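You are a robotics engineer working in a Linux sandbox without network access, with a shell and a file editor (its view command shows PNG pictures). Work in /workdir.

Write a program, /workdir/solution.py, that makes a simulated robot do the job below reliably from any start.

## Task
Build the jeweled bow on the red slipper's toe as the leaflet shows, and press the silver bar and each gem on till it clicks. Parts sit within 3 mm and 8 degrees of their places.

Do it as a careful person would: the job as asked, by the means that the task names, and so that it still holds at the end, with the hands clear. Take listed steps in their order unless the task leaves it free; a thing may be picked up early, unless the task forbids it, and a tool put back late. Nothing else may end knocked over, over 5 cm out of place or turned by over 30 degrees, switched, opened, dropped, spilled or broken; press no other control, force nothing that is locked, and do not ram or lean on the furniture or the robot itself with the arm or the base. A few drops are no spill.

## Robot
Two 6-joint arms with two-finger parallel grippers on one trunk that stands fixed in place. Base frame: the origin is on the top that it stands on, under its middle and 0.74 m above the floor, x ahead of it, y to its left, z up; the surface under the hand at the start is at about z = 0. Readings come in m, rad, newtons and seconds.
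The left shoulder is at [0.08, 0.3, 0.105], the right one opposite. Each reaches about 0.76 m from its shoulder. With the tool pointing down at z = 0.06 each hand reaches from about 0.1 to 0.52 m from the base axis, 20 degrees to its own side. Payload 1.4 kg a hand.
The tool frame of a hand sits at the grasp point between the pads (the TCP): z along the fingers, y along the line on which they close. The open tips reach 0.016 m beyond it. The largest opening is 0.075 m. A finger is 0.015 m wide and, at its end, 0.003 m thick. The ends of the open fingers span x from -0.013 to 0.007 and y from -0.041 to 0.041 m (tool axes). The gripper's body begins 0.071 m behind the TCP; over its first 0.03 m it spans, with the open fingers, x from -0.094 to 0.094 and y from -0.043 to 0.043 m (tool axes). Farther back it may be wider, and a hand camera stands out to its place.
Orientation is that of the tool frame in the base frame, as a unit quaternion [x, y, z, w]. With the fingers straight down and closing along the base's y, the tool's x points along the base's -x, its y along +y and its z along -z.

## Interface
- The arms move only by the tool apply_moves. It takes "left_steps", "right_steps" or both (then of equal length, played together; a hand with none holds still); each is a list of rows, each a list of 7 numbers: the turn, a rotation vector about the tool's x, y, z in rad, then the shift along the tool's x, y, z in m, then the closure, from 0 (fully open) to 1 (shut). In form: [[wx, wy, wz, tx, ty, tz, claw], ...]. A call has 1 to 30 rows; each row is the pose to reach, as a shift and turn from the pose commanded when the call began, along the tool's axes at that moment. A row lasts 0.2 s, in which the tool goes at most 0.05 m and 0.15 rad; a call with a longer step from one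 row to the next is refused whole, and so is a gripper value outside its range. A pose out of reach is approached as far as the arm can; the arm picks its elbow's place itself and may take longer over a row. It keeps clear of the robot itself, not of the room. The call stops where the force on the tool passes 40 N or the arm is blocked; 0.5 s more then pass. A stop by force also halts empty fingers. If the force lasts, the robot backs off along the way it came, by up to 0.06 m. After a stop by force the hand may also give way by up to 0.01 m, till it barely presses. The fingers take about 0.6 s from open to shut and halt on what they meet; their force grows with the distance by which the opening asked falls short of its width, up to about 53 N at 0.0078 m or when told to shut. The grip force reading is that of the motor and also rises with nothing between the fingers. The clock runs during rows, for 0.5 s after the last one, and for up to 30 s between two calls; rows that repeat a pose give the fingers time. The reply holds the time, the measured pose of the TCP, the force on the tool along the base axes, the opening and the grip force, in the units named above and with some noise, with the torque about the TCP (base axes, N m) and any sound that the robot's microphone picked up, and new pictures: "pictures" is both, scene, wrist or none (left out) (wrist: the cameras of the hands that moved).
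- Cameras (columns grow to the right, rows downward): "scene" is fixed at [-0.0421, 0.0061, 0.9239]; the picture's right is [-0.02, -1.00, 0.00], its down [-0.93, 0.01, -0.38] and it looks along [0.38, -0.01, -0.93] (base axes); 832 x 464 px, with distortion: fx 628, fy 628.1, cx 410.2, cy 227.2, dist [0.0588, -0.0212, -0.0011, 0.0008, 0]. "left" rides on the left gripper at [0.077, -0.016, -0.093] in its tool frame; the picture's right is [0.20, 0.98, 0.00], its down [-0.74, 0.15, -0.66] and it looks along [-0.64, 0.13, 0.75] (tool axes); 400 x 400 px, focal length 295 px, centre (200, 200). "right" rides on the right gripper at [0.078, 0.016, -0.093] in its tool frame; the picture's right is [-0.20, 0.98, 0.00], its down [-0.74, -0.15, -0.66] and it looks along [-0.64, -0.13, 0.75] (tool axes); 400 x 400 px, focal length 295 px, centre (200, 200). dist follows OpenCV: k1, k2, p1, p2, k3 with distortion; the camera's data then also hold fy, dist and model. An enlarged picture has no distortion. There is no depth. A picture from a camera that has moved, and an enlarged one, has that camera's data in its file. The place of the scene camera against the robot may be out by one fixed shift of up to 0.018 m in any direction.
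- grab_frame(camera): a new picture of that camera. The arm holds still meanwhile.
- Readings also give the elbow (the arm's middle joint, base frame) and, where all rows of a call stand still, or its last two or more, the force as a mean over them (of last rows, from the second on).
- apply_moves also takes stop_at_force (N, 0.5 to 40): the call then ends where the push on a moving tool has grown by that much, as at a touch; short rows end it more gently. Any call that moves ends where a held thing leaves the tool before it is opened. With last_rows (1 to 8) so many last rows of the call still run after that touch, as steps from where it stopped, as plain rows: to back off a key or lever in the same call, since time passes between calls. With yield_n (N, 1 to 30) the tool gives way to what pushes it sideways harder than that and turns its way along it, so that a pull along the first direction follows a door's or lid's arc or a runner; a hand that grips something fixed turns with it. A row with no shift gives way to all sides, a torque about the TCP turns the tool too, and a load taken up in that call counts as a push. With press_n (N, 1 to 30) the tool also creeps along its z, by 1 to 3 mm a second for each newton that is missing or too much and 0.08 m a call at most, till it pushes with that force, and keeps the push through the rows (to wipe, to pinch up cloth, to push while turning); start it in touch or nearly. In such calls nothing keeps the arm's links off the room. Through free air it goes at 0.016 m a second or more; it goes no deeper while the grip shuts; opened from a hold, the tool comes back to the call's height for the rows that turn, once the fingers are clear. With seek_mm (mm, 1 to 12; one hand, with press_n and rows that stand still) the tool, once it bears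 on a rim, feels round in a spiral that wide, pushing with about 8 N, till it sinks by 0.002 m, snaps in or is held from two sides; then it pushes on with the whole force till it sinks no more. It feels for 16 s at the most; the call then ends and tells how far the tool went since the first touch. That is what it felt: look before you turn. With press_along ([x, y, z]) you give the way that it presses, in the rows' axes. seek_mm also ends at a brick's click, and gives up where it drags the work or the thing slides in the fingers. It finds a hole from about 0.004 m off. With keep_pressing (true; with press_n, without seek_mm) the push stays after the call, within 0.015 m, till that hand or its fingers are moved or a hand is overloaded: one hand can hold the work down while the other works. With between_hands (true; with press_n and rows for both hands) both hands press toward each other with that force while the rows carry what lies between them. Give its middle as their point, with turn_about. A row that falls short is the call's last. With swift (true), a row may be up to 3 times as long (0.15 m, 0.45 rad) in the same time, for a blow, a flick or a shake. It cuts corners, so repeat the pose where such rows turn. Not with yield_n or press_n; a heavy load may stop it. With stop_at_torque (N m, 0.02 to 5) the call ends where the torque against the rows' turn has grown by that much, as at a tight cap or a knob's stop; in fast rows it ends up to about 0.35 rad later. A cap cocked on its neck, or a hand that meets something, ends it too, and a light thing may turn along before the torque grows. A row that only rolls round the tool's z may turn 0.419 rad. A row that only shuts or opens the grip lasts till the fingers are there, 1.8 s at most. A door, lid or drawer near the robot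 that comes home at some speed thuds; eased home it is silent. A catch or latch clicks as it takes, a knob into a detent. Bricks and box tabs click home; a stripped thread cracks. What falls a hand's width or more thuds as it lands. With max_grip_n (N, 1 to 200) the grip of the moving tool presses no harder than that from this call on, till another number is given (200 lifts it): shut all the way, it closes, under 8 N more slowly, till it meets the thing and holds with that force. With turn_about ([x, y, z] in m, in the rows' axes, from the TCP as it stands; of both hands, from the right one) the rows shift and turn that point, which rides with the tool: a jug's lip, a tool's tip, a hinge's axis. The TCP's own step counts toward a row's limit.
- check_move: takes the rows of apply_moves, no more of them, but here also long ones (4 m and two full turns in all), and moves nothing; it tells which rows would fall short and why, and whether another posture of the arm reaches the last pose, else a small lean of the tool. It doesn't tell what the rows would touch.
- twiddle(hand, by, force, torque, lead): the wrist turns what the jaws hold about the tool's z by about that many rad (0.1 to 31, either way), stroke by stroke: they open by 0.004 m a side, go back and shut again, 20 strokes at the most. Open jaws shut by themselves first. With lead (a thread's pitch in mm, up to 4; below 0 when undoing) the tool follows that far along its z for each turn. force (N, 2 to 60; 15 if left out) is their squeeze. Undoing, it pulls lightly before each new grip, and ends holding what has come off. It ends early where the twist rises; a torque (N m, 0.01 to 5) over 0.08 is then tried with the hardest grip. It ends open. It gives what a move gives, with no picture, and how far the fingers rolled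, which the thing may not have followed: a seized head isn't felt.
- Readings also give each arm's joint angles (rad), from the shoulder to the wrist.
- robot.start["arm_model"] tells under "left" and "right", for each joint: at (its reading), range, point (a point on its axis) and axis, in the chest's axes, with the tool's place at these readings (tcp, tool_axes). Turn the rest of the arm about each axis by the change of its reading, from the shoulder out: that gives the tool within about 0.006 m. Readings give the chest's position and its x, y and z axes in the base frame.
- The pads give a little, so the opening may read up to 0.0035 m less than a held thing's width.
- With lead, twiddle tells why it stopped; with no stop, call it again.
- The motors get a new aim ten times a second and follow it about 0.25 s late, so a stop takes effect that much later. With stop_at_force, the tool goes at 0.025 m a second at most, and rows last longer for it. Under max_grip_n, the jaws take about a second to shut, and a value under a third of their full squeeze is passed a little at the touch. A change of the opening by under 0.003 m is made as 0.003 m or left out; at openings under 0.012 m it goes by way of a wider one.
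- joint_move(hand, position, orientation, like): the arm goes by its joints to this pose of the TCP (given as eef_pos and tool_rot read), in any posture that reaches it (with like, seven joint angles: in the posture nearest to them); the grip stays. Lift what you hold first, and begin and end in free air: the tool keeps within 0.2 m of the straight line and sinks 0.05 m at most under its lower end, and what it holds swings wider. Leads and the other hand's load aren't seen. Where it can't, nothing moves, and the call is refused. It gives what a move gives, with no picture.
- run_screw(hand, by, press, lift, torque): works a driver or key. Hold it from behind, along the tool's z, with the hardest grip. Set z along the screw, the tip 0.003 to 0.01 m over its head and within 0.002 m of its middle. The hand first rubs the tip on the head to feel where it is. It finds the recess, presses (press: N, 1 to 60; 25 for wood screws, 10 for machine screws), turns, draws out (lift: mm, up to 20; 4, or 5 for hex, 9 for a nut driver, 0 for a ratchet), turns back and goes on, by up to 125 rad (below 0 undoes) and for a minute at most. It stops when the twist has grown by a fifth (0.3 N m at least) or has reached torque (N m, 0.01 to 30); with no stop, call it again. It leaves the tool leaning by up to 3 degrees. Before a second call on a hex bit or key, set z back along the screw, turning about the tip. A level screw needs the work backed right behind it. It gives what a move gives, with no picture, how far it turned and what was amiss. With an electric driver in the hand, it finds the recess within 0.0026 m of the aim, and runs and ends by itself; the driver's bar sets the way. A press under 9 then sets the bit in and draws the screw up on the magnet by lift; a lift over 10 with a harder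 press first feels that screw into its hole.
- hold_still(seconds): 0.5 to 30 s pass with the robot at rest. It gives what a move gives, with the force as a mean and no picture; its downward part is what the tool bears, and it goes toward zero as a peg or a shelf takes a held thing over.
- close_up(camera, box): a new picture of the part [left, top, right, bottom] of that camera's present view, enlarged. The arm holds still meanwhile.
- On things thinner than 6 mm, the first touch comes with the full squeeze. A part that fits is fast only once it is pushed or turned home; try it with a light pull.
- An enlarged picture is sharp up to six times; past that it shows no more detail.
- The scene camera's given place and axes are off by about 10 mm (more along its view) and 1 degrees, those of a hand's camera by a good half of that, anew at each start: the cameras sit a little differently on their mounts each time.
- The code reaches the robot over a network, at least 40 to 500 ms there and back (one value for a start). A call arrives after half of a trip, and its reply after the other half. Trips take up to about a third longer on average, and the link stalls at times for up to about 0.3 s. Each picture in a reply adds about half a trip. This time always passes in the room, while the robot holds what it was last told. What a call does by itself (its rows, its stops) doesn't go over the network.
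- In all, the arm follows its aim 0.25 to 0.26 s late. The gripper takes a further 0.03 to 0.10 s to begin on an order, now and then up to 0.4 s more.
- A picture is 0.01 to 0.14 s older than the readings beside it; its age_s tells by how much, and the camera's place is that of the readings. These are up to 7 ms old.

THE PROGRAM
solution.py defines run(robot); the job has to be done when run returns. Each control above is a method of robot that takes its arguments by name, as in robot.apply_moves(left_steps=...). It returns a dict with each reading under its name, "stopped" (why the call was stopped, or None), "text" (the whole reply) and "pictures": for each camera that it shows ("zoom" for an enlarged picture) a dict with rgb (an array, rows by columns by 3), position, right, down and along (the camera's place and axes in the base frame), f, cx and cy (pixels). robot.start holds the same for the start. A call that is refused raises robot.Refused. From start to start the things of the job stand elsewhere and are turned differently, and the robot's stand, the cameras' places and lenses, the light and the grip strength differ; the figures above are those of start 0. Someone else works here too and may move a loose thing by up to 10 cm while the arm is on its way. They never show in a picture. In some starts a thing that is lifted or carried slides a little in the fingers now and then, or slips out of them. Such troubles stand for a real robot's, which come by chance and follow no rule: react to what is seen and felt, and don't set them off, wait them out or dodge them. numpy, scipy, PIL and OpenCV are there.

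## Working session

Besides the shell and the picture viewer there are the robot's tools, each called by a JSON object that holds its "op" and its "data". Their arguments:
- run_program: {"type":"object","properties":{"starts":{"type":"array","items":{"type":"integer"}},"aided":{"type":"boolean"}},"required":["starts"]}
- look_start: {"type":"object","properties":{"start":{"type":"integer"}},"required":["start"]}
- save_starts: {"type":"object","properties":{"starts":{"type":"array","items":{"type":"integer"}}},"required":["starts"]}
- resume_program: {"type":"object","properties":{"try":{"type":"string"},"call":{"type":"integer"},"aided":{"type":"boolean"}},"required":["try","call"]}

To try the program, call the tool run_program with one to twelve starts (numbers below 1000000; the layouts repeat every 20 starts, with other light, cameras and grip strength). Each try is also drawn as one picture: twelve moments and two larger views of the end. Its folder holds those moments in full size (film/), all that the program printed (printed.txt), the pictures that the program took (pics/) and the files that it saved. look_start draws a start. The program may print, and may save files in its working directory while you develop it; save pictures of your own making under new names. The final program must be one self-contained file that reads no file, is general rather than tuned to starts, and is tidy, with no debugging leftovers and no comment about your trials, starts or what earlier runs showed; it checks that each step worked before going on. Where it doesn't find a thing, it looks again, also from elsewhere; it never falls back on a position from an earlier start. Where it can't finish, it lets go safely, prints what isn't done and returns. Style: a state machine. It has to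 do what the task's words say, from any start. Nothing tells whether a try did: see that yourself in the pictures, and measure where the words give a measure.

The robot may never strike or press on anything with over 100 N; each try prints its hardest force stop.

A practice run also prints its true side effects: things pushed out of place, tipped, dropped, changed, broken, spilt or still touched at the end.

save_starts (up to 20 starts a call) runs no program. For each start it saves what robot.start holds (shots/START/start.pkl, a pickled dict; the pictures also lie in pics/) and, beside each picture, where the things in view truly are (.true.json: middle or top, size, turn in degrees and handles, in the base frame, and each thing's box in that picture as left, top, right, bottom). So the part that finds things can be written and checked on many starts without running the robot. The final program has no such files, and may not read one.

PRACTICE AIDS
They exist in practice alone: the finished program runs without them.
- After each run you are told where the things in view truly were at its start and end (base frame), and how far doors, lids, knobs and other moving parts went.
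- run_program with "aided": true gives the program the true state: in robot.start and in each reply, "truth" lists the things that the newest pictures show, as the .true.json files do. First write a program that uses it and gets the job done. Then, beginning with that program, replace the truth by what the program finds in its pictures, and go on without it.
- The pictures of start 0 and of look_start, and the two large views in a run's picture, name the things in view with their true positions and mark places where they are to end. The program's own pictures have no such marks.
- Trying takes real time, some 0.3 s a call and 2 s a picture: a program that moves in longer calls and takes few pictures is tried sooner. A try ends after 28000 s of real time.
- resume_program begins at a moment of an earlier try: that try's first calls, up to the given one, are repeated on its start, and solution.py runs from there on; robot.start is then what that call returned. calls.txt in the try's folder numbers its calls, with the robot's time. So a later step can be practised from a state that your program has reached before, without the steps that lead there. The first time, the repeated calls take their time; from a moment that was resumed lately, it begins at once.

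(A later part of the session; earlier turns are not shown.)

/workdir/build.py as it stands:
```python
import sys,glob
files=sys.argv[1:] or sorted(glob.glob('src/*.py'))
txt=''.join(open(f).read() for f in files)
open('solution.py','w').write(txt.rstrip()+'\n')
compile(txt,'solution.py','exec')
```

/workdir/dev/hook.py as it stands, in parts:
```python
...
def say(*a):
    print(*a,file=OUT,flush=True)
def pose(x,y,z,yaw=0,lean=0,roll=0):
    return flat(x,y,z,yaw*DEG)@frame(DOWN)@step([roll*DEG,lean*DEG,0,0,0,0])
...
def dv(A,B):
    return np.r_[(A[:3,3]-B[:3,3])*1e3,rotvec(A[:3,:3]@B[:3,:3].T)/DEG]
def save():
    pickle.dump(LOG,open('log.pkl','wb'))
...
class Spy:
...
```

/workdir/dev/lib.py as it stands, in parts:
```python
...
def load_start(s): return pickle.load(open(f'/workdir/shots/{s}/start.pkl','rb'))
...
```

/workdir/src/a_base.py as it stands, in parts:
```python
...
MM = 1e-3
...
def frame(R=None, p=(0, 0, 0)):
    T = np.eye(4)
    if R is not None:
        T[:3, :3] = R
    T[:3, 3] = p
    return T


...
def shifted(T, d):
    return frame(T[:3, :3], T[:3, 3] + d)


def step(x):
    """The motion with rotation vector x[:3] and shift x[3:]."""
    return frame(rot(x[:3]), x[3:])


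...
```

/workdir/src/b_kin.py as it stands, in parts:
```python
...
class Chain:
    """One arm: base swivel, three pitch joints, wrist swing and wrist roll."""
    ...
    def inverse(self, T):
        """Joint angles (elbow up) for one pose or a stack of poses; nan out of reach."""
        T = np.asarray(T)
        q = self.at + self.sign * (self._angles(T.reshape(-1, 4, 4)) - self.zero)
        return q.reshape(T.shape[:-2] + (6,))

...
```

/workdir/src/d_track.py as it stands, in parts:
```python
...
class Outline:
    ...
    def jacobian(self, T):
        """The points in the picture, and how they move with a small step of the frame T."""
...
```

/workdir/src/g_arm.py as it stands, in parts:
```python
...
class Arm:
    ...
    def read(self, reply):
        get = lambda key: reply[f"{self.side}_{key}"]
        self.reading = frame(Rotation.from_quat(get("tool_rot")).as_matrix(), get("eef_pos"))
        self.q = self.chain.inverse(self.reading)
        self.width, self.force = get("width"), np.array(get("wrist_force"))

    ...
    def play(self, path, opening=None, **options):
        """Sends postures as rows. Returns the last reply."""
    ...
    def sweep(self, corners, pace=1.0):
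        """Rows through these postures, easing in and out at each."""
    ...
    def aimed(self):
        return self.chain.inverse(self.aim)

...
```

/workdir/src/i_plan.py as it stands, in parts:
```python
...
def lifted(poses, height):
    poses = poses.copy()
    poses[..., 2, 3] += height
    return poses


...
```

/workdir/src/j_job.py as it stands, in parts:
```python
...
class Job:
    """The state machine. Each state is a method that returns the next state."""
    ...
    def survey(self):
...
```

View /workdir/v.png

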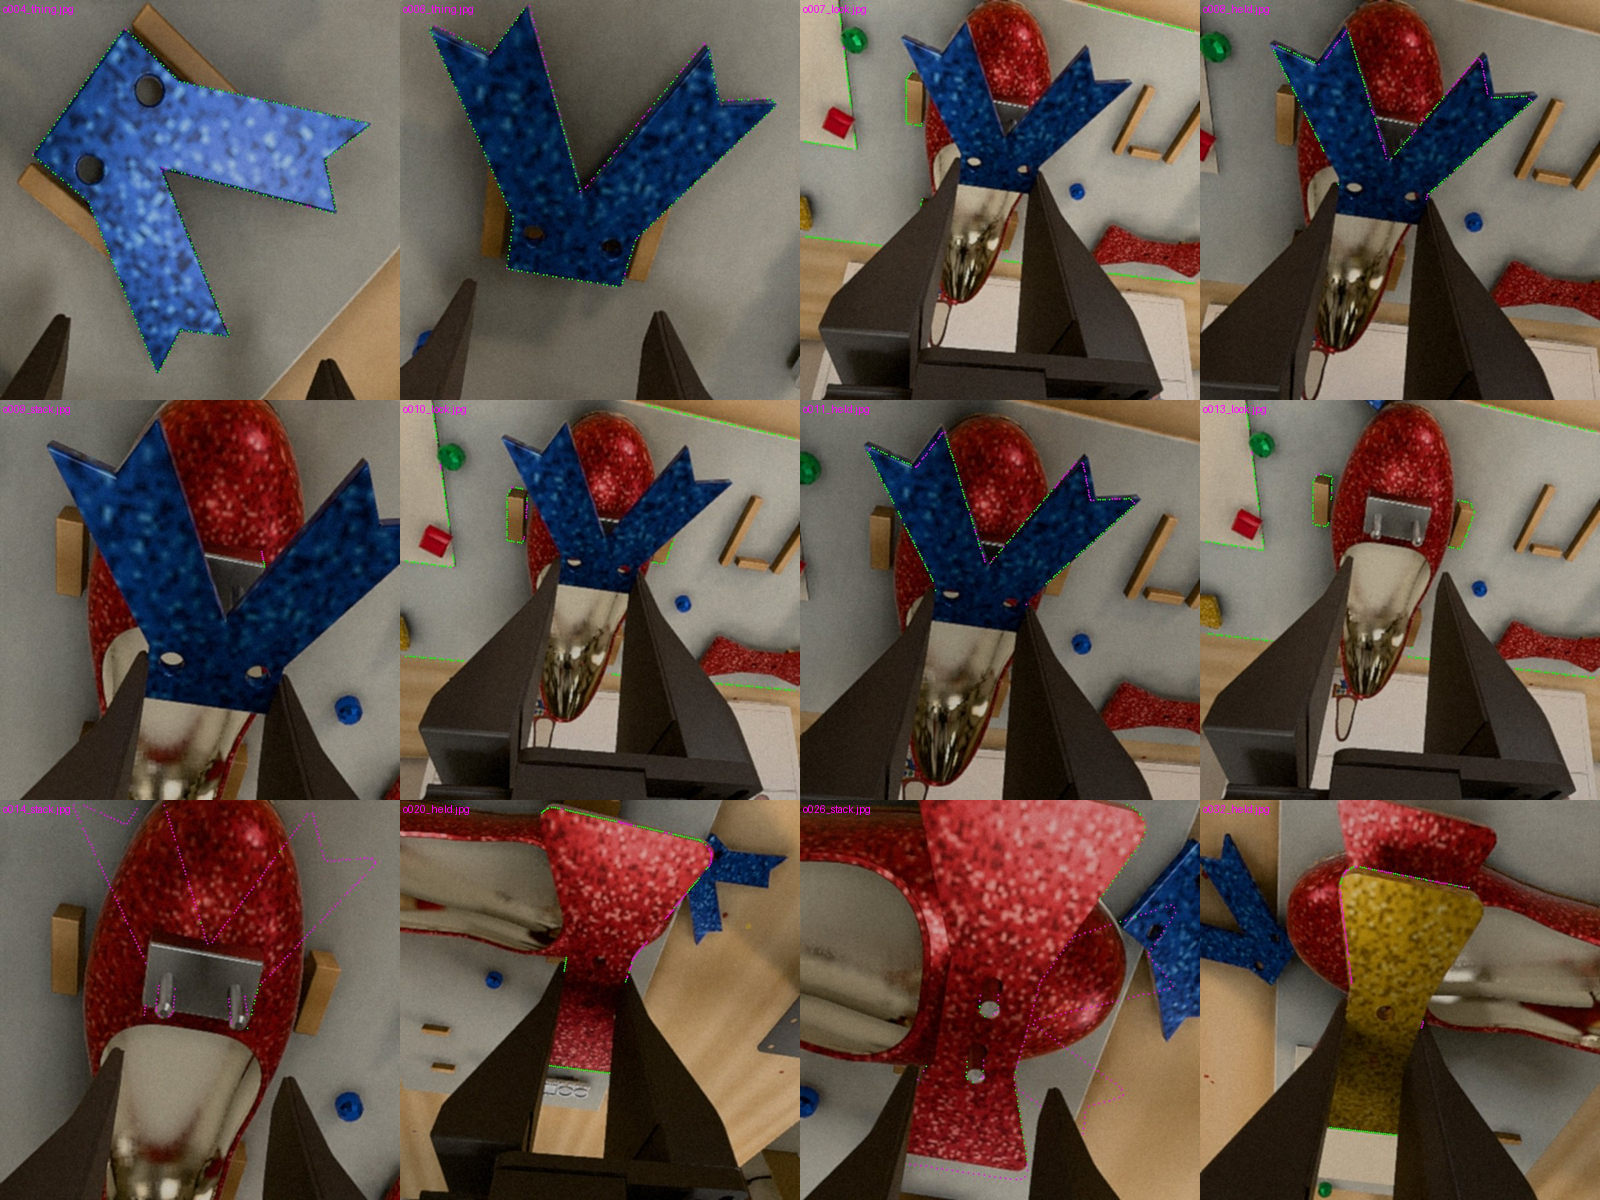

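```bash
cd /workdir/runs/010_start9 && python3 -c "
from PIL import Image
ims=[Image.open(f).crop(b).resize((800,600),Image.LANCZOS) for f,b in (('o011_held.jpg',(70,30,550,390)),('o006_thing.jpg',(200,0,600,300)),('o032_held.jpg',(150,70,450,295)),('o020_held.jpg',(180,0,540,270)))]
M=Image.new('RGB',(1600,1200))
for k,i in enumerate(ims): M.paste(i,(k%2*800,k//2*600))
M.save('../../v.png')"
```

```text
(no output)
```

View /workdir/v.png

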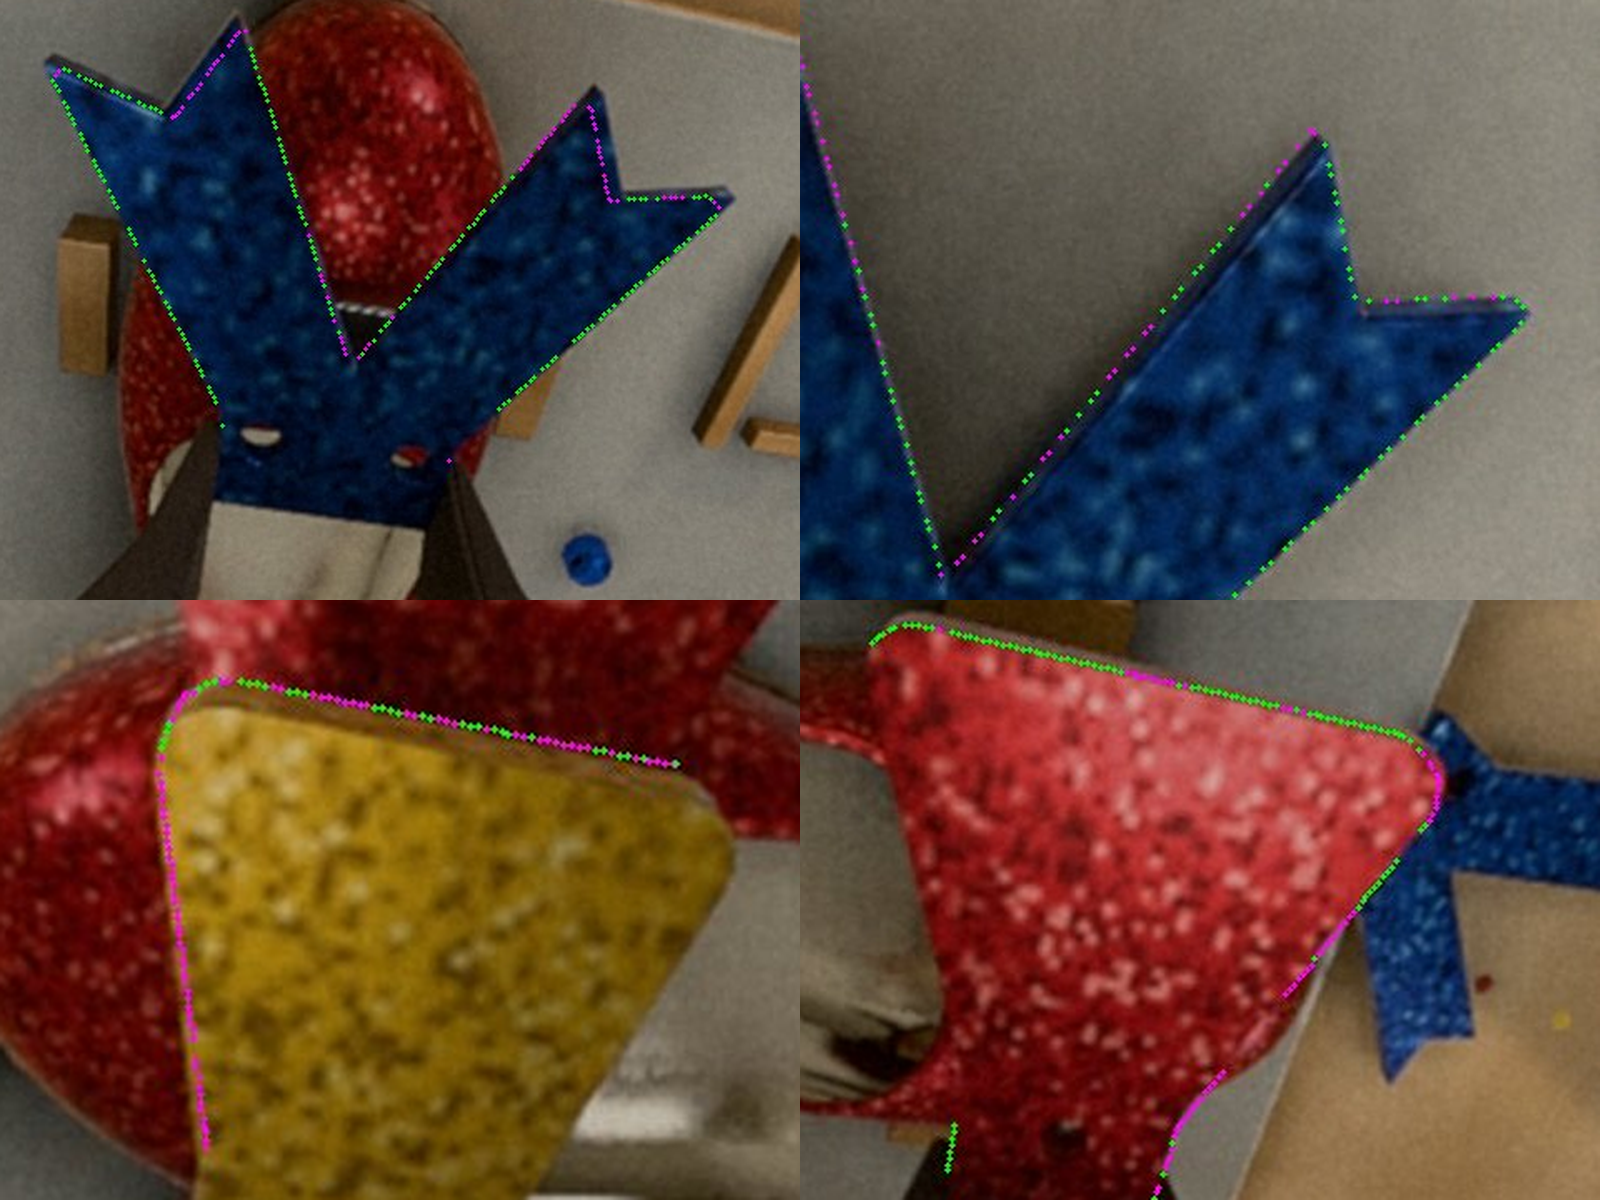

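```bash
cd /workdir && cat > dev/jl.py <<'EOF'
# joint log: commanded vs read, per call
exec(open('/workdir/dev/lib.py').read())
def load_run(d):
    s=int(d.rstrip('/').split('start')[1]); st=load_start(s%20); L=pickle.load(open(d+'/log.pkl','rb'))
    ch={k:Chain(st,k) for k in ('left','right')}; out=[]
    for e in L:
        if e['call']!='apply_moves': continue
        for side in ('left','right'):
            if side+'_steps' in e['args']:
                r=e['reply']; T=frame(Rotation.from_quat(r[side+'_tool_rot']).as_matrix(),r[side+'_eef_pos'])
                rows=np.array(e['args'][side+'_steps']); aims=np.array([e['aim'][side]@step(x[:6]) for x in rows])
                q=ch[side].inverse(T); J=ch[side].jacobian(q,T[:3,3])
                F=np.array(r.get(side+'_mean force',r[side+'_wrist_force'])); tau=J.T@np.r_[r[side+'_wrist_torque'],F]
                out.append(dict(n=e['n'],side=side,path=ch[side].inverse(aims),q=q,tau=tau,F=F,T=T,aim=aims[-1],e=e,ch=ch[side],t=r['t'],J=J))
    return out
if __name__=='__main__':
    np.set_printoptions(precision=1)
    O=load_run(sys.argv[1]); a,b=int(sys.argv[2]),int(sys.argv[3]); last=None
    for o in O:
        if a<=o['n']<=b: print(o['n'],o['side'][0],len(o['path']),'dcmd',(o['path'][-1]-last['path'][-1])*1e3,'dq',(o['q']-last['q'])*1e3,'err',(o['path'][-1]-o['q'])*1e3,'tau*10',o['tau']*10)
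        last=o
EOF
python3 dev/jl.py runs/010_start9 12 61 | sed 's/  */ /g'; python3 -c "
import pickle
L=pickle.load(open('/workdir/runs/010_start9/log.pkl','rb'))
print(L[25]['reply']['text'][:1500])"
```

```text
12 l 27 dcmd [ 611.7 153.4 -217.8 -59.9 328.6 -1465. ] dq [ 609.5 153. -220.2 -57.4 308. -1453.6] err [ 6.5 7.6 -10. -7.2 9.6 -5.6] tau*10 [ 0.2 5.7 15.1 8.9 -1. 1.4]
13 l 7 dcmd [ -0.1 5.9 17.6 -23.5 -0.2 -2.4] dq [ 11.2 6.4 -3.1 -20.9 12. -3.1] err [-4.8 7. 10.8 -9.9 -2.6 -5. ] tau*10 [ 2.1 -5.3 -6.7 -1. -0.5 0.6]
15 l 7 dcmd [ -9.1 24.8 25.8 -34.4 -7.6 -3. ] dq [-10.4 21.9 29.2 -35.7 -4.4 -4.2] err [-3.6 9.9 7.3 -8.5 -5.9 -3.8] tau*10 [ 1.3 -2.5 -2.2 0.8 -0.6 0.7]
16 l 5 dcmd [ -0.9 21.6 41.8 -62.3 -2.3 -0.9] dq [ -0.9 19.6 37.8 -57.4 -0. -0.9] err [ -3.6 11.8 11.3 -13.3 -8.2 -3.8] tau*10 [ 1.7 -12.7 -10.8 1. 0.7 0.7]
17 l 5 dcmd [ 0. -0.1 0.1 -0. -0. 0. ] dq [-2.5 -0.2 -0.2 -0.2 1.9 -0.5] err [ -1.1 12. 11.5 -13.2 -10.1 -3.3] tau*10 [ 2.4 -9.9 -8.1 0.7 -0.3 0.6]
18 l 5 dcmd [ 0.5 -34.1 -83.1 117.1 1.1 0.5] dq [ -1.1 -7.2 -64.9 99.2 -1. -0.9] err [ 0.5 -15. -6.7 4.7 -8.1 -2. ] tau*10 [ 1.7 7.2 14.7 6.5 -1.5 1.3]
19 l 10 dcmd [ 418.3 -143.9 -105.7 238.9 5.4 421.7] dq [ 413.6 -146.2 -105.2 236.8 -8.4 409.5] err [ 5.2 -12.7 -7.3 6.8 5.7 10.2] tau*10 [-2.1 7.5 3.1 -5.4 1.8 -0.8]
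22 l 7 dcmd [ 16.1 16.5 60.9 -57.2 5.2 3.4] dq [ 27.9 12.3 42. -38.5 19.7 20. ] err [ -6.6 -8.4 11.6 -11.9 -8.8 -6.4] tau*10 [ 4.8 -2.1 -7. -3.6 -3.3 1.3]
24 l 7 dcmd [ -9.8 -21.7 25.6 -29.8 -9.3 -12.3] dq [-11.1 -19.8 30.9 -36.9 -7.9 -9.5] err [ -5.3 -10.3 6.4 -4.8 -10.2 -9.3] tau*10 [ 2.8 -4.2 -14.1 -7.9 -2.2 1.5]
25 l 4 dcmd [ 0.4 0.8 26.3 -28.8 0.3 -1.9] dq [ -1.6 -0.2 21.3 -21.5 -2. -1.6] err [ -3.2 -9.3 11.3 -12.1 -7.9 -9.6] tau*10 [ 3.3 -7.2 -17.7 -8.3 -2.4 1.6]
26 l 6 dcmd [ 0.1 11.1 60.5 -71.6 -1.3 0.1] dq [ -4.5 -25.1 27.4 -28. -8.3 -6.6] err [ 1.4 26.9 44.5 -55.7 -1. -2.9] tau*10 [ 1.3 -33.5 -43.2 -3.8 -1.5 1.3]
27 l 5 dcmd [ 0. 0. -0.1 0. 0. 0. ] dq [ 2.3 -0.1 -4.1 8.5 1.4 0.3] err [ -0.8 27.1 48.5 -64.2 -2.4 -3.1] tau*10 [ 0.1 -2.2 -5.4 -1.9 -0.1 0.1]
28 l 8 dcmd [ 2.6 -18.8 -171.5 192. -0.1 -0.3] dq [ 2.5 11.5 -113.8 120.4 -0.8 0.7] err [-0.8 -3.3 -9.2 7.4 -1.7 -4.1] tau*10 [-3.2 2.8 6.3 2.3 2.3 -0.6]
30 l 28 dcmd [ -189.1 436.7 -251. -134.7 356.6 -1562.4] dq [ -188.1 424. -253. -118.4 335.7 -1560.5] err [-1.7 9.5 -7.1 -8.9 19.2 -6. ] tau*10 [-6.8 5.5 19.9 14.4 -2.3 3.5]
32 l 30 dcmd [-330.7 -327.6 317.3 -23.1 -264.9 1820.4] dq [-325.7 -322.2 316.8 -34.3 -234.6 1803. ] err [ -6.8 4. -6.6 2.3 -11.1 11.4] tau*10 [ 4.6 4.2 6.4 1.7 -1.8 -0.4]
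33 l 21 dcmd [-126.1 393.7 -466.6 46. -92.1 686.1] dq [-138.9 385. -463.5 41.3 -94.9 687.3] err [ 6. 12.8 -9.8 7.1 -8.3 10.2] tau*10 [-2.5 11.2 21.7 14. 3.4 -3.1]
34 l 7 dcmd [ 5. 3. 19.3 -21. -0. 1.3] dq [17.2 18.2 -3.5 -3. 3.4 17.2] err [ -6.2 -2.4 13.1 -11. -11.7 -5.7] tau*10 [ 1.5 -6.5 -7.1 -2.5 -1.3 0.9]
36 l 7 dcmd [ -6.8 4.3 34.4 -43.4 1.2 -4.5] dq [ -6.9 1.2 38.3 -47.2 -4.1 -4. ] err [-6.1 0.7 9.1 -7.2 -6.4 -6.2] tau*10 [-2. -3.8 -7.1 -4.1 0. 1.4]
37 l 5 dcmd [ -0.7 14.7 43.7 -56.2 -0.3 -2.1] dq [ -2.3 5.4 52. -61.9 -0.8 -0.9] err [-4.5 10. 0.8 -1.5 -6. -7.3] tau*10 [ 2.9 -1.7 6. 6.9 -1.2 -0.8]
38 l 5 dcmd [-0.1 0.3 -0.4 0.2 -0. -0.1] dq [ 0.2 -0.2 0.3 -0.1 0. 0.2] err [-4.8 10.4 0.1 -1.2 -6. -7.7] tau*10 [ 0.2 -3.7 -2.8 -0.1 -0.5 0.4]
39 l 5 dcmd [ 0.7 -20. -89.4 109.3 -0. 0.7] dq [ -1.1 -0.2 -78.4 98.9 -2.2 0.5] err [ -3. -9.4 -10.9 9.1 -3.8 -7.4] tau*10 [ 1.1 7.6 9.5 4.1 1. -0.6]
40 l 11 dcmd [ 480.9 -703.7 591.1 112.1 -0.3 485.5] dq [ 471.1 -701.7 575. 114.3 -6.8 468.3] err [ 6.7 -11.4 5.3 7. 2.7 9.7] tau*10 [-3.1 -0.7 -8. -7. 1.5 0.4]
43 l 7 dcmd [ 21. -2.7 87.2 -94.2 20.3 4.2] dq [ 30.4 -7.1 89.4 -83.1 27.8 18.6] err [-2.6 -7. 3.1 -4.2 -4.7 -4.6] tau*10 [ 3.4 1.8 4.6 1.9 -1.3 0.1]
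45 l 7 dcmd [ -7.2 -16.1 13. -13.3 -1.2 -4.3] dq [ -7.3 -11.3 6.9 -8.7 -1.5 -6.1] err [ -2.5 -11.8 9.1 -8.8 -4.4 -2.8] tau*10 [ -1.3 -2.8 -11.8 -7.4 -0.8 1.7]
46 l 5 dcmd [ -0.8 0.8 35.9 -38.5 -1. -0.5] dq [ -1.9 -0.8 33.8 -37.3 -1.5 -1.9] err [ -1.5 -10.1 11.1 -10. -4. -1.4] tau*10 [ 0.6 -3.2 -9.6 -5.1 -1.8 1.3]
47 l 5 dcmd [ -0.1 7.5 45.9 -53.4 -0. -0.1] dq [ 0.6 1.1 48. -53.3 1.5 0.5] err [ -2.2 -3.7 9.1 -10.1 -5.4 -2. ] tau*10 [ 0.9 -2.5 -5.2 -2.1 -1.2 0.6]
48 l 5 dcmd [-0.2 0.3 -0.3 0. -0. -0.2] dq [-0.4 -2.8 4.1 -4.1 0.1 2.4] err [-2.1 -0.6 4.7 -6. -5.5 -4.7] tau*10 [ 1.4 -2.9 -8.9 -5. -1.8 1.2]
49 l 7 dcmd [ 0.6 -14.8 -159.2 173.8 0. 1.6] dq [ -0.7 -7.6 -140.2 154.8 -1.6 -2. ] err [ -0.8 -7.7 -14.3 13. -3.9 -1.1] tau*10 [-0.2 5.5 7. 0.4 1.2 0.1]
51 l 14 dcmd [ 252.1 708.5 -545. -156.1 -373. 93.5] dq [ 245.7 689. -550.1 -135.6 -366.1 87.5] err [ 5.7 11.8 -9.2 -7.5 -10.9 5. ] tau*10 [ 4.6 6. 19.9 14.5 2.6 -3.4]
53 l 30 dcmd [ 362.9 229.8 -428.9 214.6 319.5 -2357.8] dq [ 363.3 224.2 -423.1 196.2 297. -2341.1] err [ 5.3 17.4 -15. 10.8 11.6 -11.7] tau*10 [-1. 13.5 22.2 15.6 -1.7 3. ]
54 l 8 dcmd [ 34. 21.5 -40.1 20.1 30. -221.2] dq [ 31.9 24.6 -43.9 22.9 29.3 -227.6] err [ 7.4 14.3 -11.2 8.1 12.3 -5.2] tau*10 [-3.6 8.8 18.8 15.6 -0.9 2.8]
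55 l 7 dcmd [ -2. -2.1 26.1 -24.1 -1.9 -1.5] dq [ 10.5 8.2 16.6 -14.4 13.7 1.7] err [-5.1 4. -1.8 -1.6 -3.3 -8.4] tau*10 [ 2.1 -6.1 -7.5 -4.2 0.1 -0.1]
57 l 7 dcmd [ -2.8 6.7 28. -33.7 3.4 -3.4] dq [ -2.3 15.4 11.8 -21.5 2.7 -1. ] err [ -5.6 -4.7 14.4 -13.8 -2.5 -10.9] tau*10 [ 2. -6. -10.4 -7.7 0.2 -0.6]
58 l 5 dcmd [ -1.3 -3.2 72.5 -72.8 -0.5 -2. ] dq [ -2.3 -2.7 91.9 -87.2 0.1 -7.9] err [-4.6 -5.1 -5. 0.6 -3.1 -5. ] tau*10 [ 5.5 -8.6 -20.8 -17.2 -0.7 -1.8]
59 l 5 dcmd [-0.1 -0.3 0.5 -0.3 -0. -0.1] dq [0.5 0.5 0. 1.2 2.3 0.5] err [-5.2 -5.9 -4.5 -0.9 -5.3 -5.6] tau*10 [ 0.4 2.9 7.2 5.9 -0.5 1.1]
60 l 5 dcmd [ -0.5 -0.9 -117.7 118.1 1.6 -0.5] dq [ -2.2 0.1 -119.8 116. -2.5 0.7] err [-3.5 -6.8 -2.4 1.2 -1.2 -6.8] tau*10 [ 4.9 8.9 10.9 6.4 -2.9 1.7]
61 l 14 dcmd [-289. -867.1 949.8 -55.2 5.5 -290.6] dq [-289.2 -863.8 941.8 -48.6 5.8 -291.9] err [ -3.3 -10.2 5.5 -5.4 -1.5 -5.4] tau*10 [ 3.1 -2.8 -11.4 -7.1 -0.8 -0.3]
t: 57.9
left_eef_pos: [0.3015, 0.2601, 0.098]
left_tool_rot: [-0.013, 1.0, 0.002, 0.021]
left_wrist_force: [3.6, -1.4, 15.2]
left_mean force: [3.96, -1.47, 15.27]
left_wrist_torque: [0.09, 0.1, 0.07]
left_width: 0.0328
left_grip_force: 54.0
left_joint angles: [0.141, 0.03, 0.0, 1.895, 1.175, 1.581, 0.168]
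left_elbow: [0.0881, 0.296, 0.3692]
right_eef_pos: [0.3182, -0.2965, 0.1467]
right_tool_rot: [0.0, 1.0, 0.003, -0.016]
right_wrist_force: [2.0, 0.0, 1.2]
right_mean force: [1.91, 0.45, 0.08]
right_wrist_torque: [0.01, -0.06, -0.01]
right_width: 0.075
right_grip_force: 0.1
right_joint angles: [0.007, 0.145, 0.0, 1.588, 1.438, 1.564, 0.009]
right_elbow: [0.1179, -0.2999, 0.3661]
left joints allow a turn about the tool's z of: [2.269, -1.92]
chest position: [0.0, 0.0001, 0.1051]
chest axes: [[1.0, 0.0, 0.0001], [0.0, 1.0, 0.0001], [-0.0001, -0.0001, 1.0]]
```

```bash
cd /workdir && cat dev/exp2.py dev/exp3.py | cut -c1-200; cat runs/008_start9/printed.txt | cut -c1-200 | head -50
```

```text
def run(robot):
    p=robot.start['pictures']['scene']
    def proj(X):
        d=np.array(X)-p['position']; z=d@p['along']
        return p['cx']+p['f']*(d@p['right'])/z, p['cy']+p['f']*(d@p['down'])/z
    def z(X,w=138,tag='',h=None):
        u,v=proj(X); hh=w*464/832
        u=np.clip(u,w/2,832-w/2); v=np.clip(v,hh/2,464-hh/2)
        r=robot.close_up(camera='scene',box=[int(b) for b in [u-w/2,v-hh/2,u+w/2,v+hh/2]])
        LOG.append(dict(tag=tag,side=h.side,r={**h.r,'pictures':r['pictures']}))
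    for side in ('left','right'):
        h=H(robot,side)
        h.go(pose(.3,.3 if side=='left' else -.3,.14))
        h.go(pose(.16,.62 if side=='left' else -.55,.12,70 if side=='left' else -70))
        for c in (0,.3,.6,.8,1):
            h.play([h.cmd]*4,claw=c,pictures='wrist',tag='finger')
            print(side,c,h.r[side+'_width'],h.r[side+'_grip_force'])
            if c in (0,.8,1):
                boxes=[[140,110,260,230]] if c else [[60,110,170,220],[230,120,340,230]]
                for b in boxes:
                    r=robot.close_up(camera=side,box=b); LOG.append(dict(tag='fingerzoom',side=side,r={**h.r,'pictures':r['pictures']}))
        h.play([h.cmd]*4,claw=0)
        if side=='left':
            for yaw in (-20,30,75,120,165):
                h.go(pose(.2,.6,.07,yaw),claw=.6)
                z(h.T[:3,3]+[0,0,.09],700,'body',h); z(h.T[:3,3]+[0,0,.02],280,'tips',h)
            h.go(pose(.16,.62,.12,70))
        else:
            rng=np.random.default_rng(0)
            for it in range(24):
                T=pose(.33+rng.uniform(-.02,.02),-.3+rng.uniform(-.02,.02),.1+rng.uniform(-.01,.01))
                h.go(T); e0=(h.T[:3,3]-T[:3,3])*1e3; q=h.chain.inverse(T)
                A=np.array([.010,.012,.012,.02,.012,.012])
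                if it%3==0: pat=[(-1)**k*(1-k/28) for k in range(28)]
                elif it%3==1: pat=[(-1)**(k//2)*(1-(k//2)/14) for k in range(28)]
                else: pat=[(-1)**(k//2)*(1-(k//2)/8) for k in range(16)]
                h.play([h.chain.forward(q+A*a) for a in pat]+[T,T])
                print(it%3,e0,(h.T[:3,3]-T[:3,3])*1e3,(h.chain.inverse(h.T)-q)*1e3,h.r['right_mean force'])
    save()
def run(robot):
    h=H(robot,'right'); rng=np.random.default_rng(0)
    def err(T): return np.r_[(h.T[:3,3]-T[:3,3])*1e3, rotvec(h.T[:3,:3]@T[:3,:3].T)/DEG]
    for it in range(9):
        T=pose(.33+rng.uniform(-.02,.02),-.3+rng.uniform(-.02,.02),.1+rng.uniform(-.01,.01),90*(it%2))
        h.go(T); e0=err(T); q=h.chain.inverse(T)
        A=np.array([.010,.012,.012,.02,.02,.02])
        if it%3==0: pat=[(-1)**k*(1-k/28) for k in range(28)]
        elif it%3==1: pat=[(-1)**(k//2)*(1-(k//2)/14) for k in range(28)]
        else: pat=[(-1)**(k//2)*(1-(k//2)/8) for k in range(16)]
        h.play([h.chain.forward(q+A*a) for a in pat]+[T,T])
        print('dith',it%3,e0,err(T),(h.chain.inverse(h.T)-q)*1e3)
    for x in (.22,.3,.36):
        T=pose(x,-.25,.1,90); q=h.chain.inverse(T); h.go(T)
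        up=h.chain.inverse(shifted(T,[0,0,.01]))-q; print('up',up*1e3)
        back=np.where(np.abs(up)>.02,up,np.where(up<-.001,-.02,.02)); back[[0,4,5]]=.02,.03,.04
        c=np.zeros(6)
        for it in range(5):
            h.play([h.chain.forward(q+c+back*a) for a in (1,1,.66,.33,0,0)])
            e=h.chain.inverse(h.T)-q; print('ilc',x,err(T),e*1e3); c-=e
        C=h.cmd
        for k in range(1,7):
            h.play([shifted(C,[0,0,-.001*k])]*2); print('  down',k,err(T))
dith 0 [ 0.52  2.21 -0.92  0.34  0.69 -0.11] [-0.38  0.11 -0.82  0.11  0.11  0.23] [-0.15  0.87  2.59 -1.4  -1.94 -4.15]
dith 1 [ 3.64  0.57 -0.26  0.16 -0.32 -0.65] [-0.26  0.37 -0.66  0.08  0.08  0.  ] [ 0.53  0.5   1.89 -1.32 -1.69  0.53]
dith 2 [-2.77  1.22 -0.97  0.11  0.34  0.69] [ 0.23 -0.38 -0.27  0.23  0.   -0.11] [-3.58  0.84  0.09 -1.04 -4.   -1.58]
dith 0 [ 0.2  -0.83 -0.15  0.08  0.24 -0.73] [-0.7  -0.13 -1.05  0.16  0.32  0.  ] [-2.18  2.37  1.15  1.49 -3.86 -2.19]
dith 1 [-1.4   1.36 -0.59  0.   -0.46  1.03] [-0.5   0.56 -0.79  0.11  0.23  0.  ] [ 0.71  2.03  1.37  0.71 -1.77  0.71]
dith 2 [ 0.17 -1.23 -0.23  0.08  0.24 -0.49] [-0.03 -0.03 -0.13 -0.16  0.    0.  ] [ 1.66  0.56  0.47 -0.4   2.76  1.66]
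dith 0 [-4.59  0.79 -0.27  0.    0.57  0.69] [-0.29  0.19 -0.37  0.    0.11  0.  ] [0.63 0.96 0.72 0.32 0.02 0.63]
dith 1 [ 3.43  0.78 -0.34  0.08 -0.41 -0.81] [ 1.03 -0.22  0.46 -0.   -0.16 -0.08] [-1.31  1.19 -2.96 -1.01  0.55  0.1 ]
dith 2 [-0.52  1.65 -0.64  0.11  0.    0.57] [-0.62  0.05 -1.34  0.23  0.23  0.11] [-1.64  1.72  4.   -1.66 -3.93 -3.65]
up [  0.    -1.49 -38.7   40.18   0.     0.  ]
ilc 0.22 [ 0.2   1.    3.5   0.08 -0.24 -0.16] [  4.6   -1.79 -12.95  10.38   0.95   7.43]
ilc 0.22 [-0.6  -1.   -0.8  -0.32 -0.32  0.  ] [ 3.95 -5.91  8.05 -4.13  7.75  3.94]
ilc 0.22 [ 0.7   0.8  -0.4   0.08  0.08  0.16] [ 0.41  4.26 -1.47 -2.29 -1.94 -2.42]
ilc 0.22 [-0.3  -0.1  -0.3   0.08  0.24 -0.08] [-2.83  1.9  -0.3   1.35 -3.36 -1.42]
ilc 0.22 [-0.6  -0.3   1.1  -0.16 -0.32  0.  ] [ 5.03 -6.32  0.28  2.62  5.32  5.02]
  down 1 [-0.5  -0.4   0.1  -0.16 -0.32  0.16]
  down 2 [-0.3  -0.1  -1.   -0.16 -0.32  0.16]
  down 3 [-0.1  -0.2  -2.   -0.16 -0.32  0.  ]
  down 4 [ 0.1  -0.1  -2.9  -0.16 -0.32  0.  ]
  down 5 [-0.3  -0.5  -4.7   0.    0.   -0.16]
  down 6 [-0.4  -0.6  -4.7   0.    0.   -0.16]
up [  0.    -3.56 -36.45  40.01   0.     0.  ]
ilc 0.3 [ 0.2   0.4   4.   -0.   -0.65 -0.08] [ 3.76 -9.76 -6.69  5.93  4.17  5.15]
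ilc 0.3 [-0.1   0.7   0.2  -0.   -0.16 -0.16] [ 3.16 -1.43  0.56 -1.76  1.04  5.99]
ilc 0.3 [-0.7  -0.8  -1.   -0.16  0.16  0.16] [-0.69 -0.19  4.67 -0.82  1.61 -3.52]
ilc 0.3 [ 0.9   0.5  -0.1  -0.   -0.16 -0.16] [ 1.02  1.96 -1.46 -3.13  1.04  3.85]
ilc 0.3 [-0.1  -0.2   0.4   0.    0.16  0.32] [-0.89  0.73 -2.28  4.2  -1.02 -6.55]
  down 1 [-0.6  -0.4  -1.2   0.    0.32  0.32]
  down 2 [-0.3  -0.2  -1.4   0.    0.16  0.32]
  down 3 [-0.8  -0.4  -2.9   0.    0.32  0.32]
  down 4 [-0.4  -0.2  -3.1   0.    0.32  0.32]
  down 5 [ 0.1  -0.1  -4.    0.    0.16  0.32]
  down 6 [-0.1  -0.3  -5.7   0.    0.32  0.32]
up [  0.    -3.06 -36.19  39.25   0.     0.  ]
ilc 0.36 [-0.3   1.    4.1  -0.   -0.49  0.08] [ 4.74 -8.95 -5.83  6.7   2.56  3.31]
ilc 0.36 [ 0.4   0.6   0.5   0.    0.   -0.16] [ 1.32  2.38 -4.79  2.41  0.    4.15]
ilc 0.36 [ 0.2  -0.4   0.5   0.    0.    0.16] [-1.29 -0.37 -1.56  1.93  0.   -4.12]
ilc 0.36 [-0.7   0.1  -0.9  -0.24 -0.08 -0.16] [ 3.22 -1.6   6.21 -4.67  4.47  6.05]
ilc 0.36 [-0.7   0.1  -0.5   0.08  0.08  0.08] [ 0.09 -1.62  3.65 -1.1  -1.77 -1.32]
  down 1 [-0.7  -0.1  -2.1   0.08  0.08  0.08]
  down 2 [-0.4  -0.3  -2.2   0.16 -0.    0.08]
  down 3 [-0.3  -0.6  -3.2   0.16 -0.    0.  ]
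  down 4 [ 0.3  -0.5  -4.3   0.24 -0.08  0.  ]
  down 5 [ 0.2  -0.5  -4.4   0.24 -0.08  0.  ]
  down 6 [-0.2  -0.6  -5.9   0.16 -0.    0.  ]
```

```bash
cd /workdir && cat > dev/exp5.py <<'EOF'
def run(robot):
    robot=Spy(robot); J=JOB[0]=Job(robot); J.survey(); A=J.arms[1]; rng=np.random.default_rng(0)
    ch=A.chain; res={}
    AMP=np.array([10,14,14,16,16,14])*MM
    def ease(n): return [(1-np.cos(np.pi*k/n))/2 for k in range(1,n+1)]
    pats={
     'ease6':(ease(6)+[1,1],[0]*8),
     'slow':([k/12 for k in range(1,13)]+[1],[0]*13),
     'd1_14':(ease(6)+[1]*9,[(-1)**k*1.5*min(1,(14-k)/9) for k in range(15)]),
     'd1_14s':(ease(6)+[1]*9,[(-1)**k*1.0*min(1,(14-k)/9) for k in range(15)]),
     'd2_18':(ease(6)+[1]*13,[(-1)**(k//2)*1.0*min(1,(9-k//2)/7) for k in range(19)]),
     'd1_8':(ease(6)+[1]*3,[(-1)**k*1.2*min(1,(8-k)/4) for k in range(9)]),
    }
    for r in (.2,.3,.43):
        for it in range(6):
            for name,(s,d) in pats.items():
                T=pose(.08+r+rng.uniform(-.01,.01),-.28+rng.uniform(-.01,.01),.05+rng.uniform(-.01,.01),90)
                q0,q1=ch.inverse(lifted(T,.025)),ch.inverse(T)
                A.play(A.sweep([A.aimed(),ch.inverse(shifted(T,[rng.uniform(-.01,.01),rng.uniform(-.01,.01),.04])),q0],2)+[q0])
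                A.play([q0+(q1-q0)*a+AMP*b for a,b in zip(s,d)])
                res.setdefault((r,name),[]).append(np.r_[dv(A.reading,T),(A.q-q1)*1e3])
    for k,v in res.items():
        v=np.array(v); say(k,'mean',v.mean(0)[:3],'sd',v.std(0)[:6],'q mean',v.mean(0)[6:].round(1),'sd',v.std(0)[6:].round(1))
    save()
EOF
python3 build.py src/*.py dev/hook.py dev/exp5.py
```

```text
(no output)
```

{"op": "run_program", "data": {"starts": [9]}}

```text
start 9: the program crashed; ended at 6 s after 5 calls; force stops 0; side effects: none; picture: runs/011_start9/film.png
truly, at the start (base frame, m): ribbon tail piece middle [0.295, 0.385, 0.023], turned -90.0 degrees; large bow middle [0.425, 0.45, 0.024], turned -90.0 degrees; small bow middle [0.435, 0.07, 0.023], turned -90.0 degrees; setting bar middle [0.31, 0.48, 0.024], turned 0.0 degrees; square gem middle [0.341, 0.157, 0.021], turned -26.0 degrees; round gem middle [0.292, -0.012, 0.018], turned 65.0 degrees; round gem middle [0.285, 0.173, 0.018], turned 119.0 degrees; round gem middle [0.369, 0.347, 0.018], turned 110.0 degrees; flat glitter slipper middle [0.36, 0.26, 0.048], turned -90.0 degrees; bow work board middle [0.36, 0.26, 0.014], turned -90.0 degrees; bow leaflet middle [0.619, 0.347, 0.133], turned -90.0 degrees
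truly, at the end (base frame, m): ribbon tail piece middle [0.295, 0.385, 0.023], turned -90.0 degrees; large bow middle [0.425, 0.45, 0.024], turned -90.0 degrees; small bow middle [0.435, 0.07, 0.023], turned -90.0 degrees; setting bar middle [0.31, 0.48, 0.024], turned 0.0 degrees; square gem middle [0.341, 0.157, 0.021], turned -26.0 degrees; round gem middle [0.292, -0.012, 0.018], turned 65.0 degrees; round gem middle [0.285, 0.173, 0.018], turned 119.0 degrees; round gem middle [0.369, 0.347, 0.018], turned 110.0 degrees; flat glitter slipper middle [0.36, 0.26, 0.048], turned -90.0 degrees; bow work board middle [0.36, 0.26, 0.014], turned -90.0 degrees; bow leaflet middle [0.619, 0.347, 0.133], turned -90.0 degrees
Traceback (most recent call last):
  File "solution.py", line 1784, in run
    A.play(A.sweep([A.aimed(),ch.inverse(shifted(T,[rng.uniform(-.01,.01),rng.uniform(-.01,.01),.04])),q0],2)+[q0])
    ~~~~~~^^^^^^^^^^^^^^^^^^^^^^^^^^^^^^^^^^^^^^^^^^^^^^^^^^^^^^^^^^^^^^^^^^^^^^^^^^^^^^^^^^^^^^^^^^^^^^^^^^^^^^^^^
  File "solution.py", line 940, in play
    reply = self.robot.apply_moves(**{f"{self.side}_steps": rows}, **wanted)
  File "solution.py", line 1738, in g
    r=f(**k); e=dict(call=name,args=k,n=NCALL[0],reply={a:b for a,b in r.items() if a!='pictures'})
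Refused: row 4 steps farther than a row can; nothing moved
```

```bash
cd /workdir && sed -i 's/q0\],2)+\[q0\]/q0],1)+[q0]/' dev/exp5.py && python3 build.py src/*.py dev/hook.py dev/exp5.py
```

```text
(no output)
```

{"op": "run_program", "data": {"starts": [9], "aided": true}}

```text
start 9: the program ran to its end; ended at 570 s after 220 calls; force stops 0; side effects: none; picture: runs/012_start9/film.png
truly, at the start (base frame, m): ribbon tail piece middle [0.295, 0.385, 0.023], turned -90.0 degrees; large bow middle [0.425, 0.45, 0.024], turned -90.0 degrees; small bow middle [0.435, 0.07, 0.023], turned -90.0 degrees; setting bar middle [0.31, 0.48, 0.024], turned 0.0 degrees; square gem middle [0.341, 0.157, 0.021], turned -26.0 degrees; round gem middle [0.292, -0.012, 0.018], turned 65.0 degrees; round gem middle [0.285, 0.173, 0.018], turned 119.0 degrees; round gem middle [0.369, 0.347, 0.018], turned 110.0 degrees; flat glitter slipper middle [0.36, 0.26, 0.048], turned -90.0 degrees; bow work board middle [0.36, 0.26, 0.014], turned -90.0 degrees; bow leaflet middle [0.619, 0.347, 0.133], turned -90.0 degrees
truly, at the end (base frame, m): ribbon tail piece middle [0.295, 0.385, 0.023], turned -90.0 degrees; large bow middle [0.425, 0.45, 0.024], turned -90.0 degrees; small bow middle [0.435, 0.07, 0.023], turned -90.0 degrees; setting bar middle [0.31, 0.48, 0.024], turned 0.0 degrees; square gem middle [0.341, 0.157, 0.021], turned -26.0 degrees; round gem middle [0.292, -0.012, 0.018], turned 65.0 degrees; round gem middle [0.285, 0.173, 0.018], turned 119.0 degrees; round gem middle [0.369, 0.347, 0.018], turned 110.0 degrees; flat glitter slipper middle [0.36, 0.26, 0.048], turned -90.0 degrees; bow work board middle [0.36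, 0.26, 0.014], turned -90.0 degrees; bow leaflet middle [0.619, 0.347, 0.133], turned -90.0 degrees
```

```bash
cd /workdir; tail -18 runs/012_start9/trace.txt | sed 's/  */ /g'
```

```text
(0.2, 'ease6') mean [0.94 0.52 3.58] sd [0.32 1. 0.47 0.09 0.1 0.13] q mean [-0. -7.8 -8.7 9.3 -1.4 -0.7] sd [3.9 1.9 2.1 1.4 1.6 5.3]
(0.2, 'slow') mean [1.06 0.14 3.61] sd [0.28 0.92 0.54 0.1 0.08 0.15] q mean [ -2.1 -5.8 -10.4 10.5 -2. -2.8] sd [3.1 2.3 1.9 1.4 1.7 4.8]
(0.2, 'd1_14') mean [-0.58 0.36 0.19] sd [0.3 0.67 0.43 0.07 0.08 0.15] q mean [-0.1 -1.4 -0.1 2.6 -3.2 -1.7] sd [2.8 0.9 1.6 1.4 1. 1.3]
(0.2, 'd1_14s') mean [0.31 0.23 0.72] sd [0.74 0.41 0.3 0.08 0.19 0.17] q mean [-0.4 -1.6 -1.9 1.2 -1.3 0.3] sd [1.8 1.3 1.9 2.9 1.9 2.2]
(0.2, 'd2_18') mean [-0.36 -0.11 0.1 ] sd [0.57 0.27 0.27 0.06 0.09 0.12] q mean [-1.5 -0.7 -0.1 2. -2.1 -2. ] sd [1.3 1. 0.6 2.2 0.7 1.8]
(0.2, 'd1_8') mean [0.41 0.3 0.85] sd [0.59 0.41 0.42 0.06 0.14 0.13] q mean [-0.5 -0.2 -3.7 2.9 -1.7 -0.7] sd [1.4 1.2 2.1 1.5 0.9 1.6]
(0.3, 'ease6') mean [1.35 0.62 5.45] sd [0.3 1.2 0.42 0.09 0.13 0.1 ] q mean [ -0. -10.3 -10. 9.3 -2.1 0.5] sd [3. 2.1 2.3 2.3 1.6 3.3]
(0.3, 'slow') mean [0.83 0.72 5.2 ] sd [0.45 1.17 0.43 0.06 0.08 0.14] q mean [ 0.2 -9.1 -10.5 11.1 -2.8 0.4] sd [3.5 2. 3.1 2.5 0.8 5.5]
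(0.3, 'd1_14') mean [-0.56 0.06 -0.27] sd [0.56 0.29 0.25 0.08 0.11 0.14] q mean [-0.8 0.1 0.6 1.4 -2.6 -0.8] sd [1. 1.4 2.1 2.4 1.5 2.2]
(0.3, 'd1_14s') mean [-0.09 0.19 1.1 ] sd [0.66 0.14 0.31 0.07 0.12 0.06] q mean [ 0.1 -4.2 0.5 0.9 -1.1 -1.8] sd [0.9 0.9 1.6 1.2 1.4 0.8]
(0.3, 'd2_18') mean [-0.75 0.05 0.39] sd [0.6 0.35 0.77 0.09 0.18 0.12] q mean [ 0.1 -1.5 0.2 3.1 -0.8 0.4] sd [1.7 2.6 1.8 1.6 2. 2.2]
(0.3, 'd1_8') mean [0.72 0.77 1.61] sd [0.84 0.57 0.43 0.07 0.16 0.16] q mean [ 0.9 -2.4 -4.1 2.5 -1.8 -0.5] sd [1.7 0.9 2.5 2.1 0.9 1.6]
(0.43, 'ease6') mean [2.07 1.2 7.15] sd [2.33 4.79 9.78 0.2 0.69 0.17] q mean [ 2.2 10.6 -47. 33.4 0.8 1.7] sd [ 9.6 18.9 43.4 29.5 2.7 9.7]
(0.43, 'slow') mean [ 2. -0.5 4.36] sd [2.82 3.3 7.74 0.16 0.61 0.11] q mean [ -1.4 8.2 -31.1 21.4 1. -1.9] sd [ 6.2 14.8 37.5 23.7 2.4 6.6]
(0.43, 'd1_14') mean [ 1.07 -0.63 2.26] sd [3.27 4.26 6.86 0.18 0.53 0.19] q mean [ -1.4 6.4 -19.8 14.2 1.2 -1.4] sd [ 7.9 12.1 39. 22.8 2.6 6.5]
(0.43, 'd1_14s') mean [0.26 0.29 4.67] sd [1.23 4.54 8.8 0.17 0.49 0.07] q mean [ 0.8 -0.5 -17.6 15.8 0.9 -0.3] sd [ 9.2 4.6 28.5 24.3 2.4 9.9]
(0.43, 'd2_18') mean [0.82 0.86 2.65] sd [1.99 5.42 7.7 0.18 0.58 0.11] q mean [ 1.7 4.5 -18.2 12.1 0.5 0.8] sd [10.7 3.3 35. 22.2 2. 10. ]
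(0.43, 'd1_8') mean [1.25 0.69 4.17] sd [2.46 5.12 7.84 0.19 0.65 0.12] q mean [ 1.6 4.3 -23.8 16.1 1.8 -0. ] sd [ 9.7 4. 38.2 23.6 2. 8.6]
```

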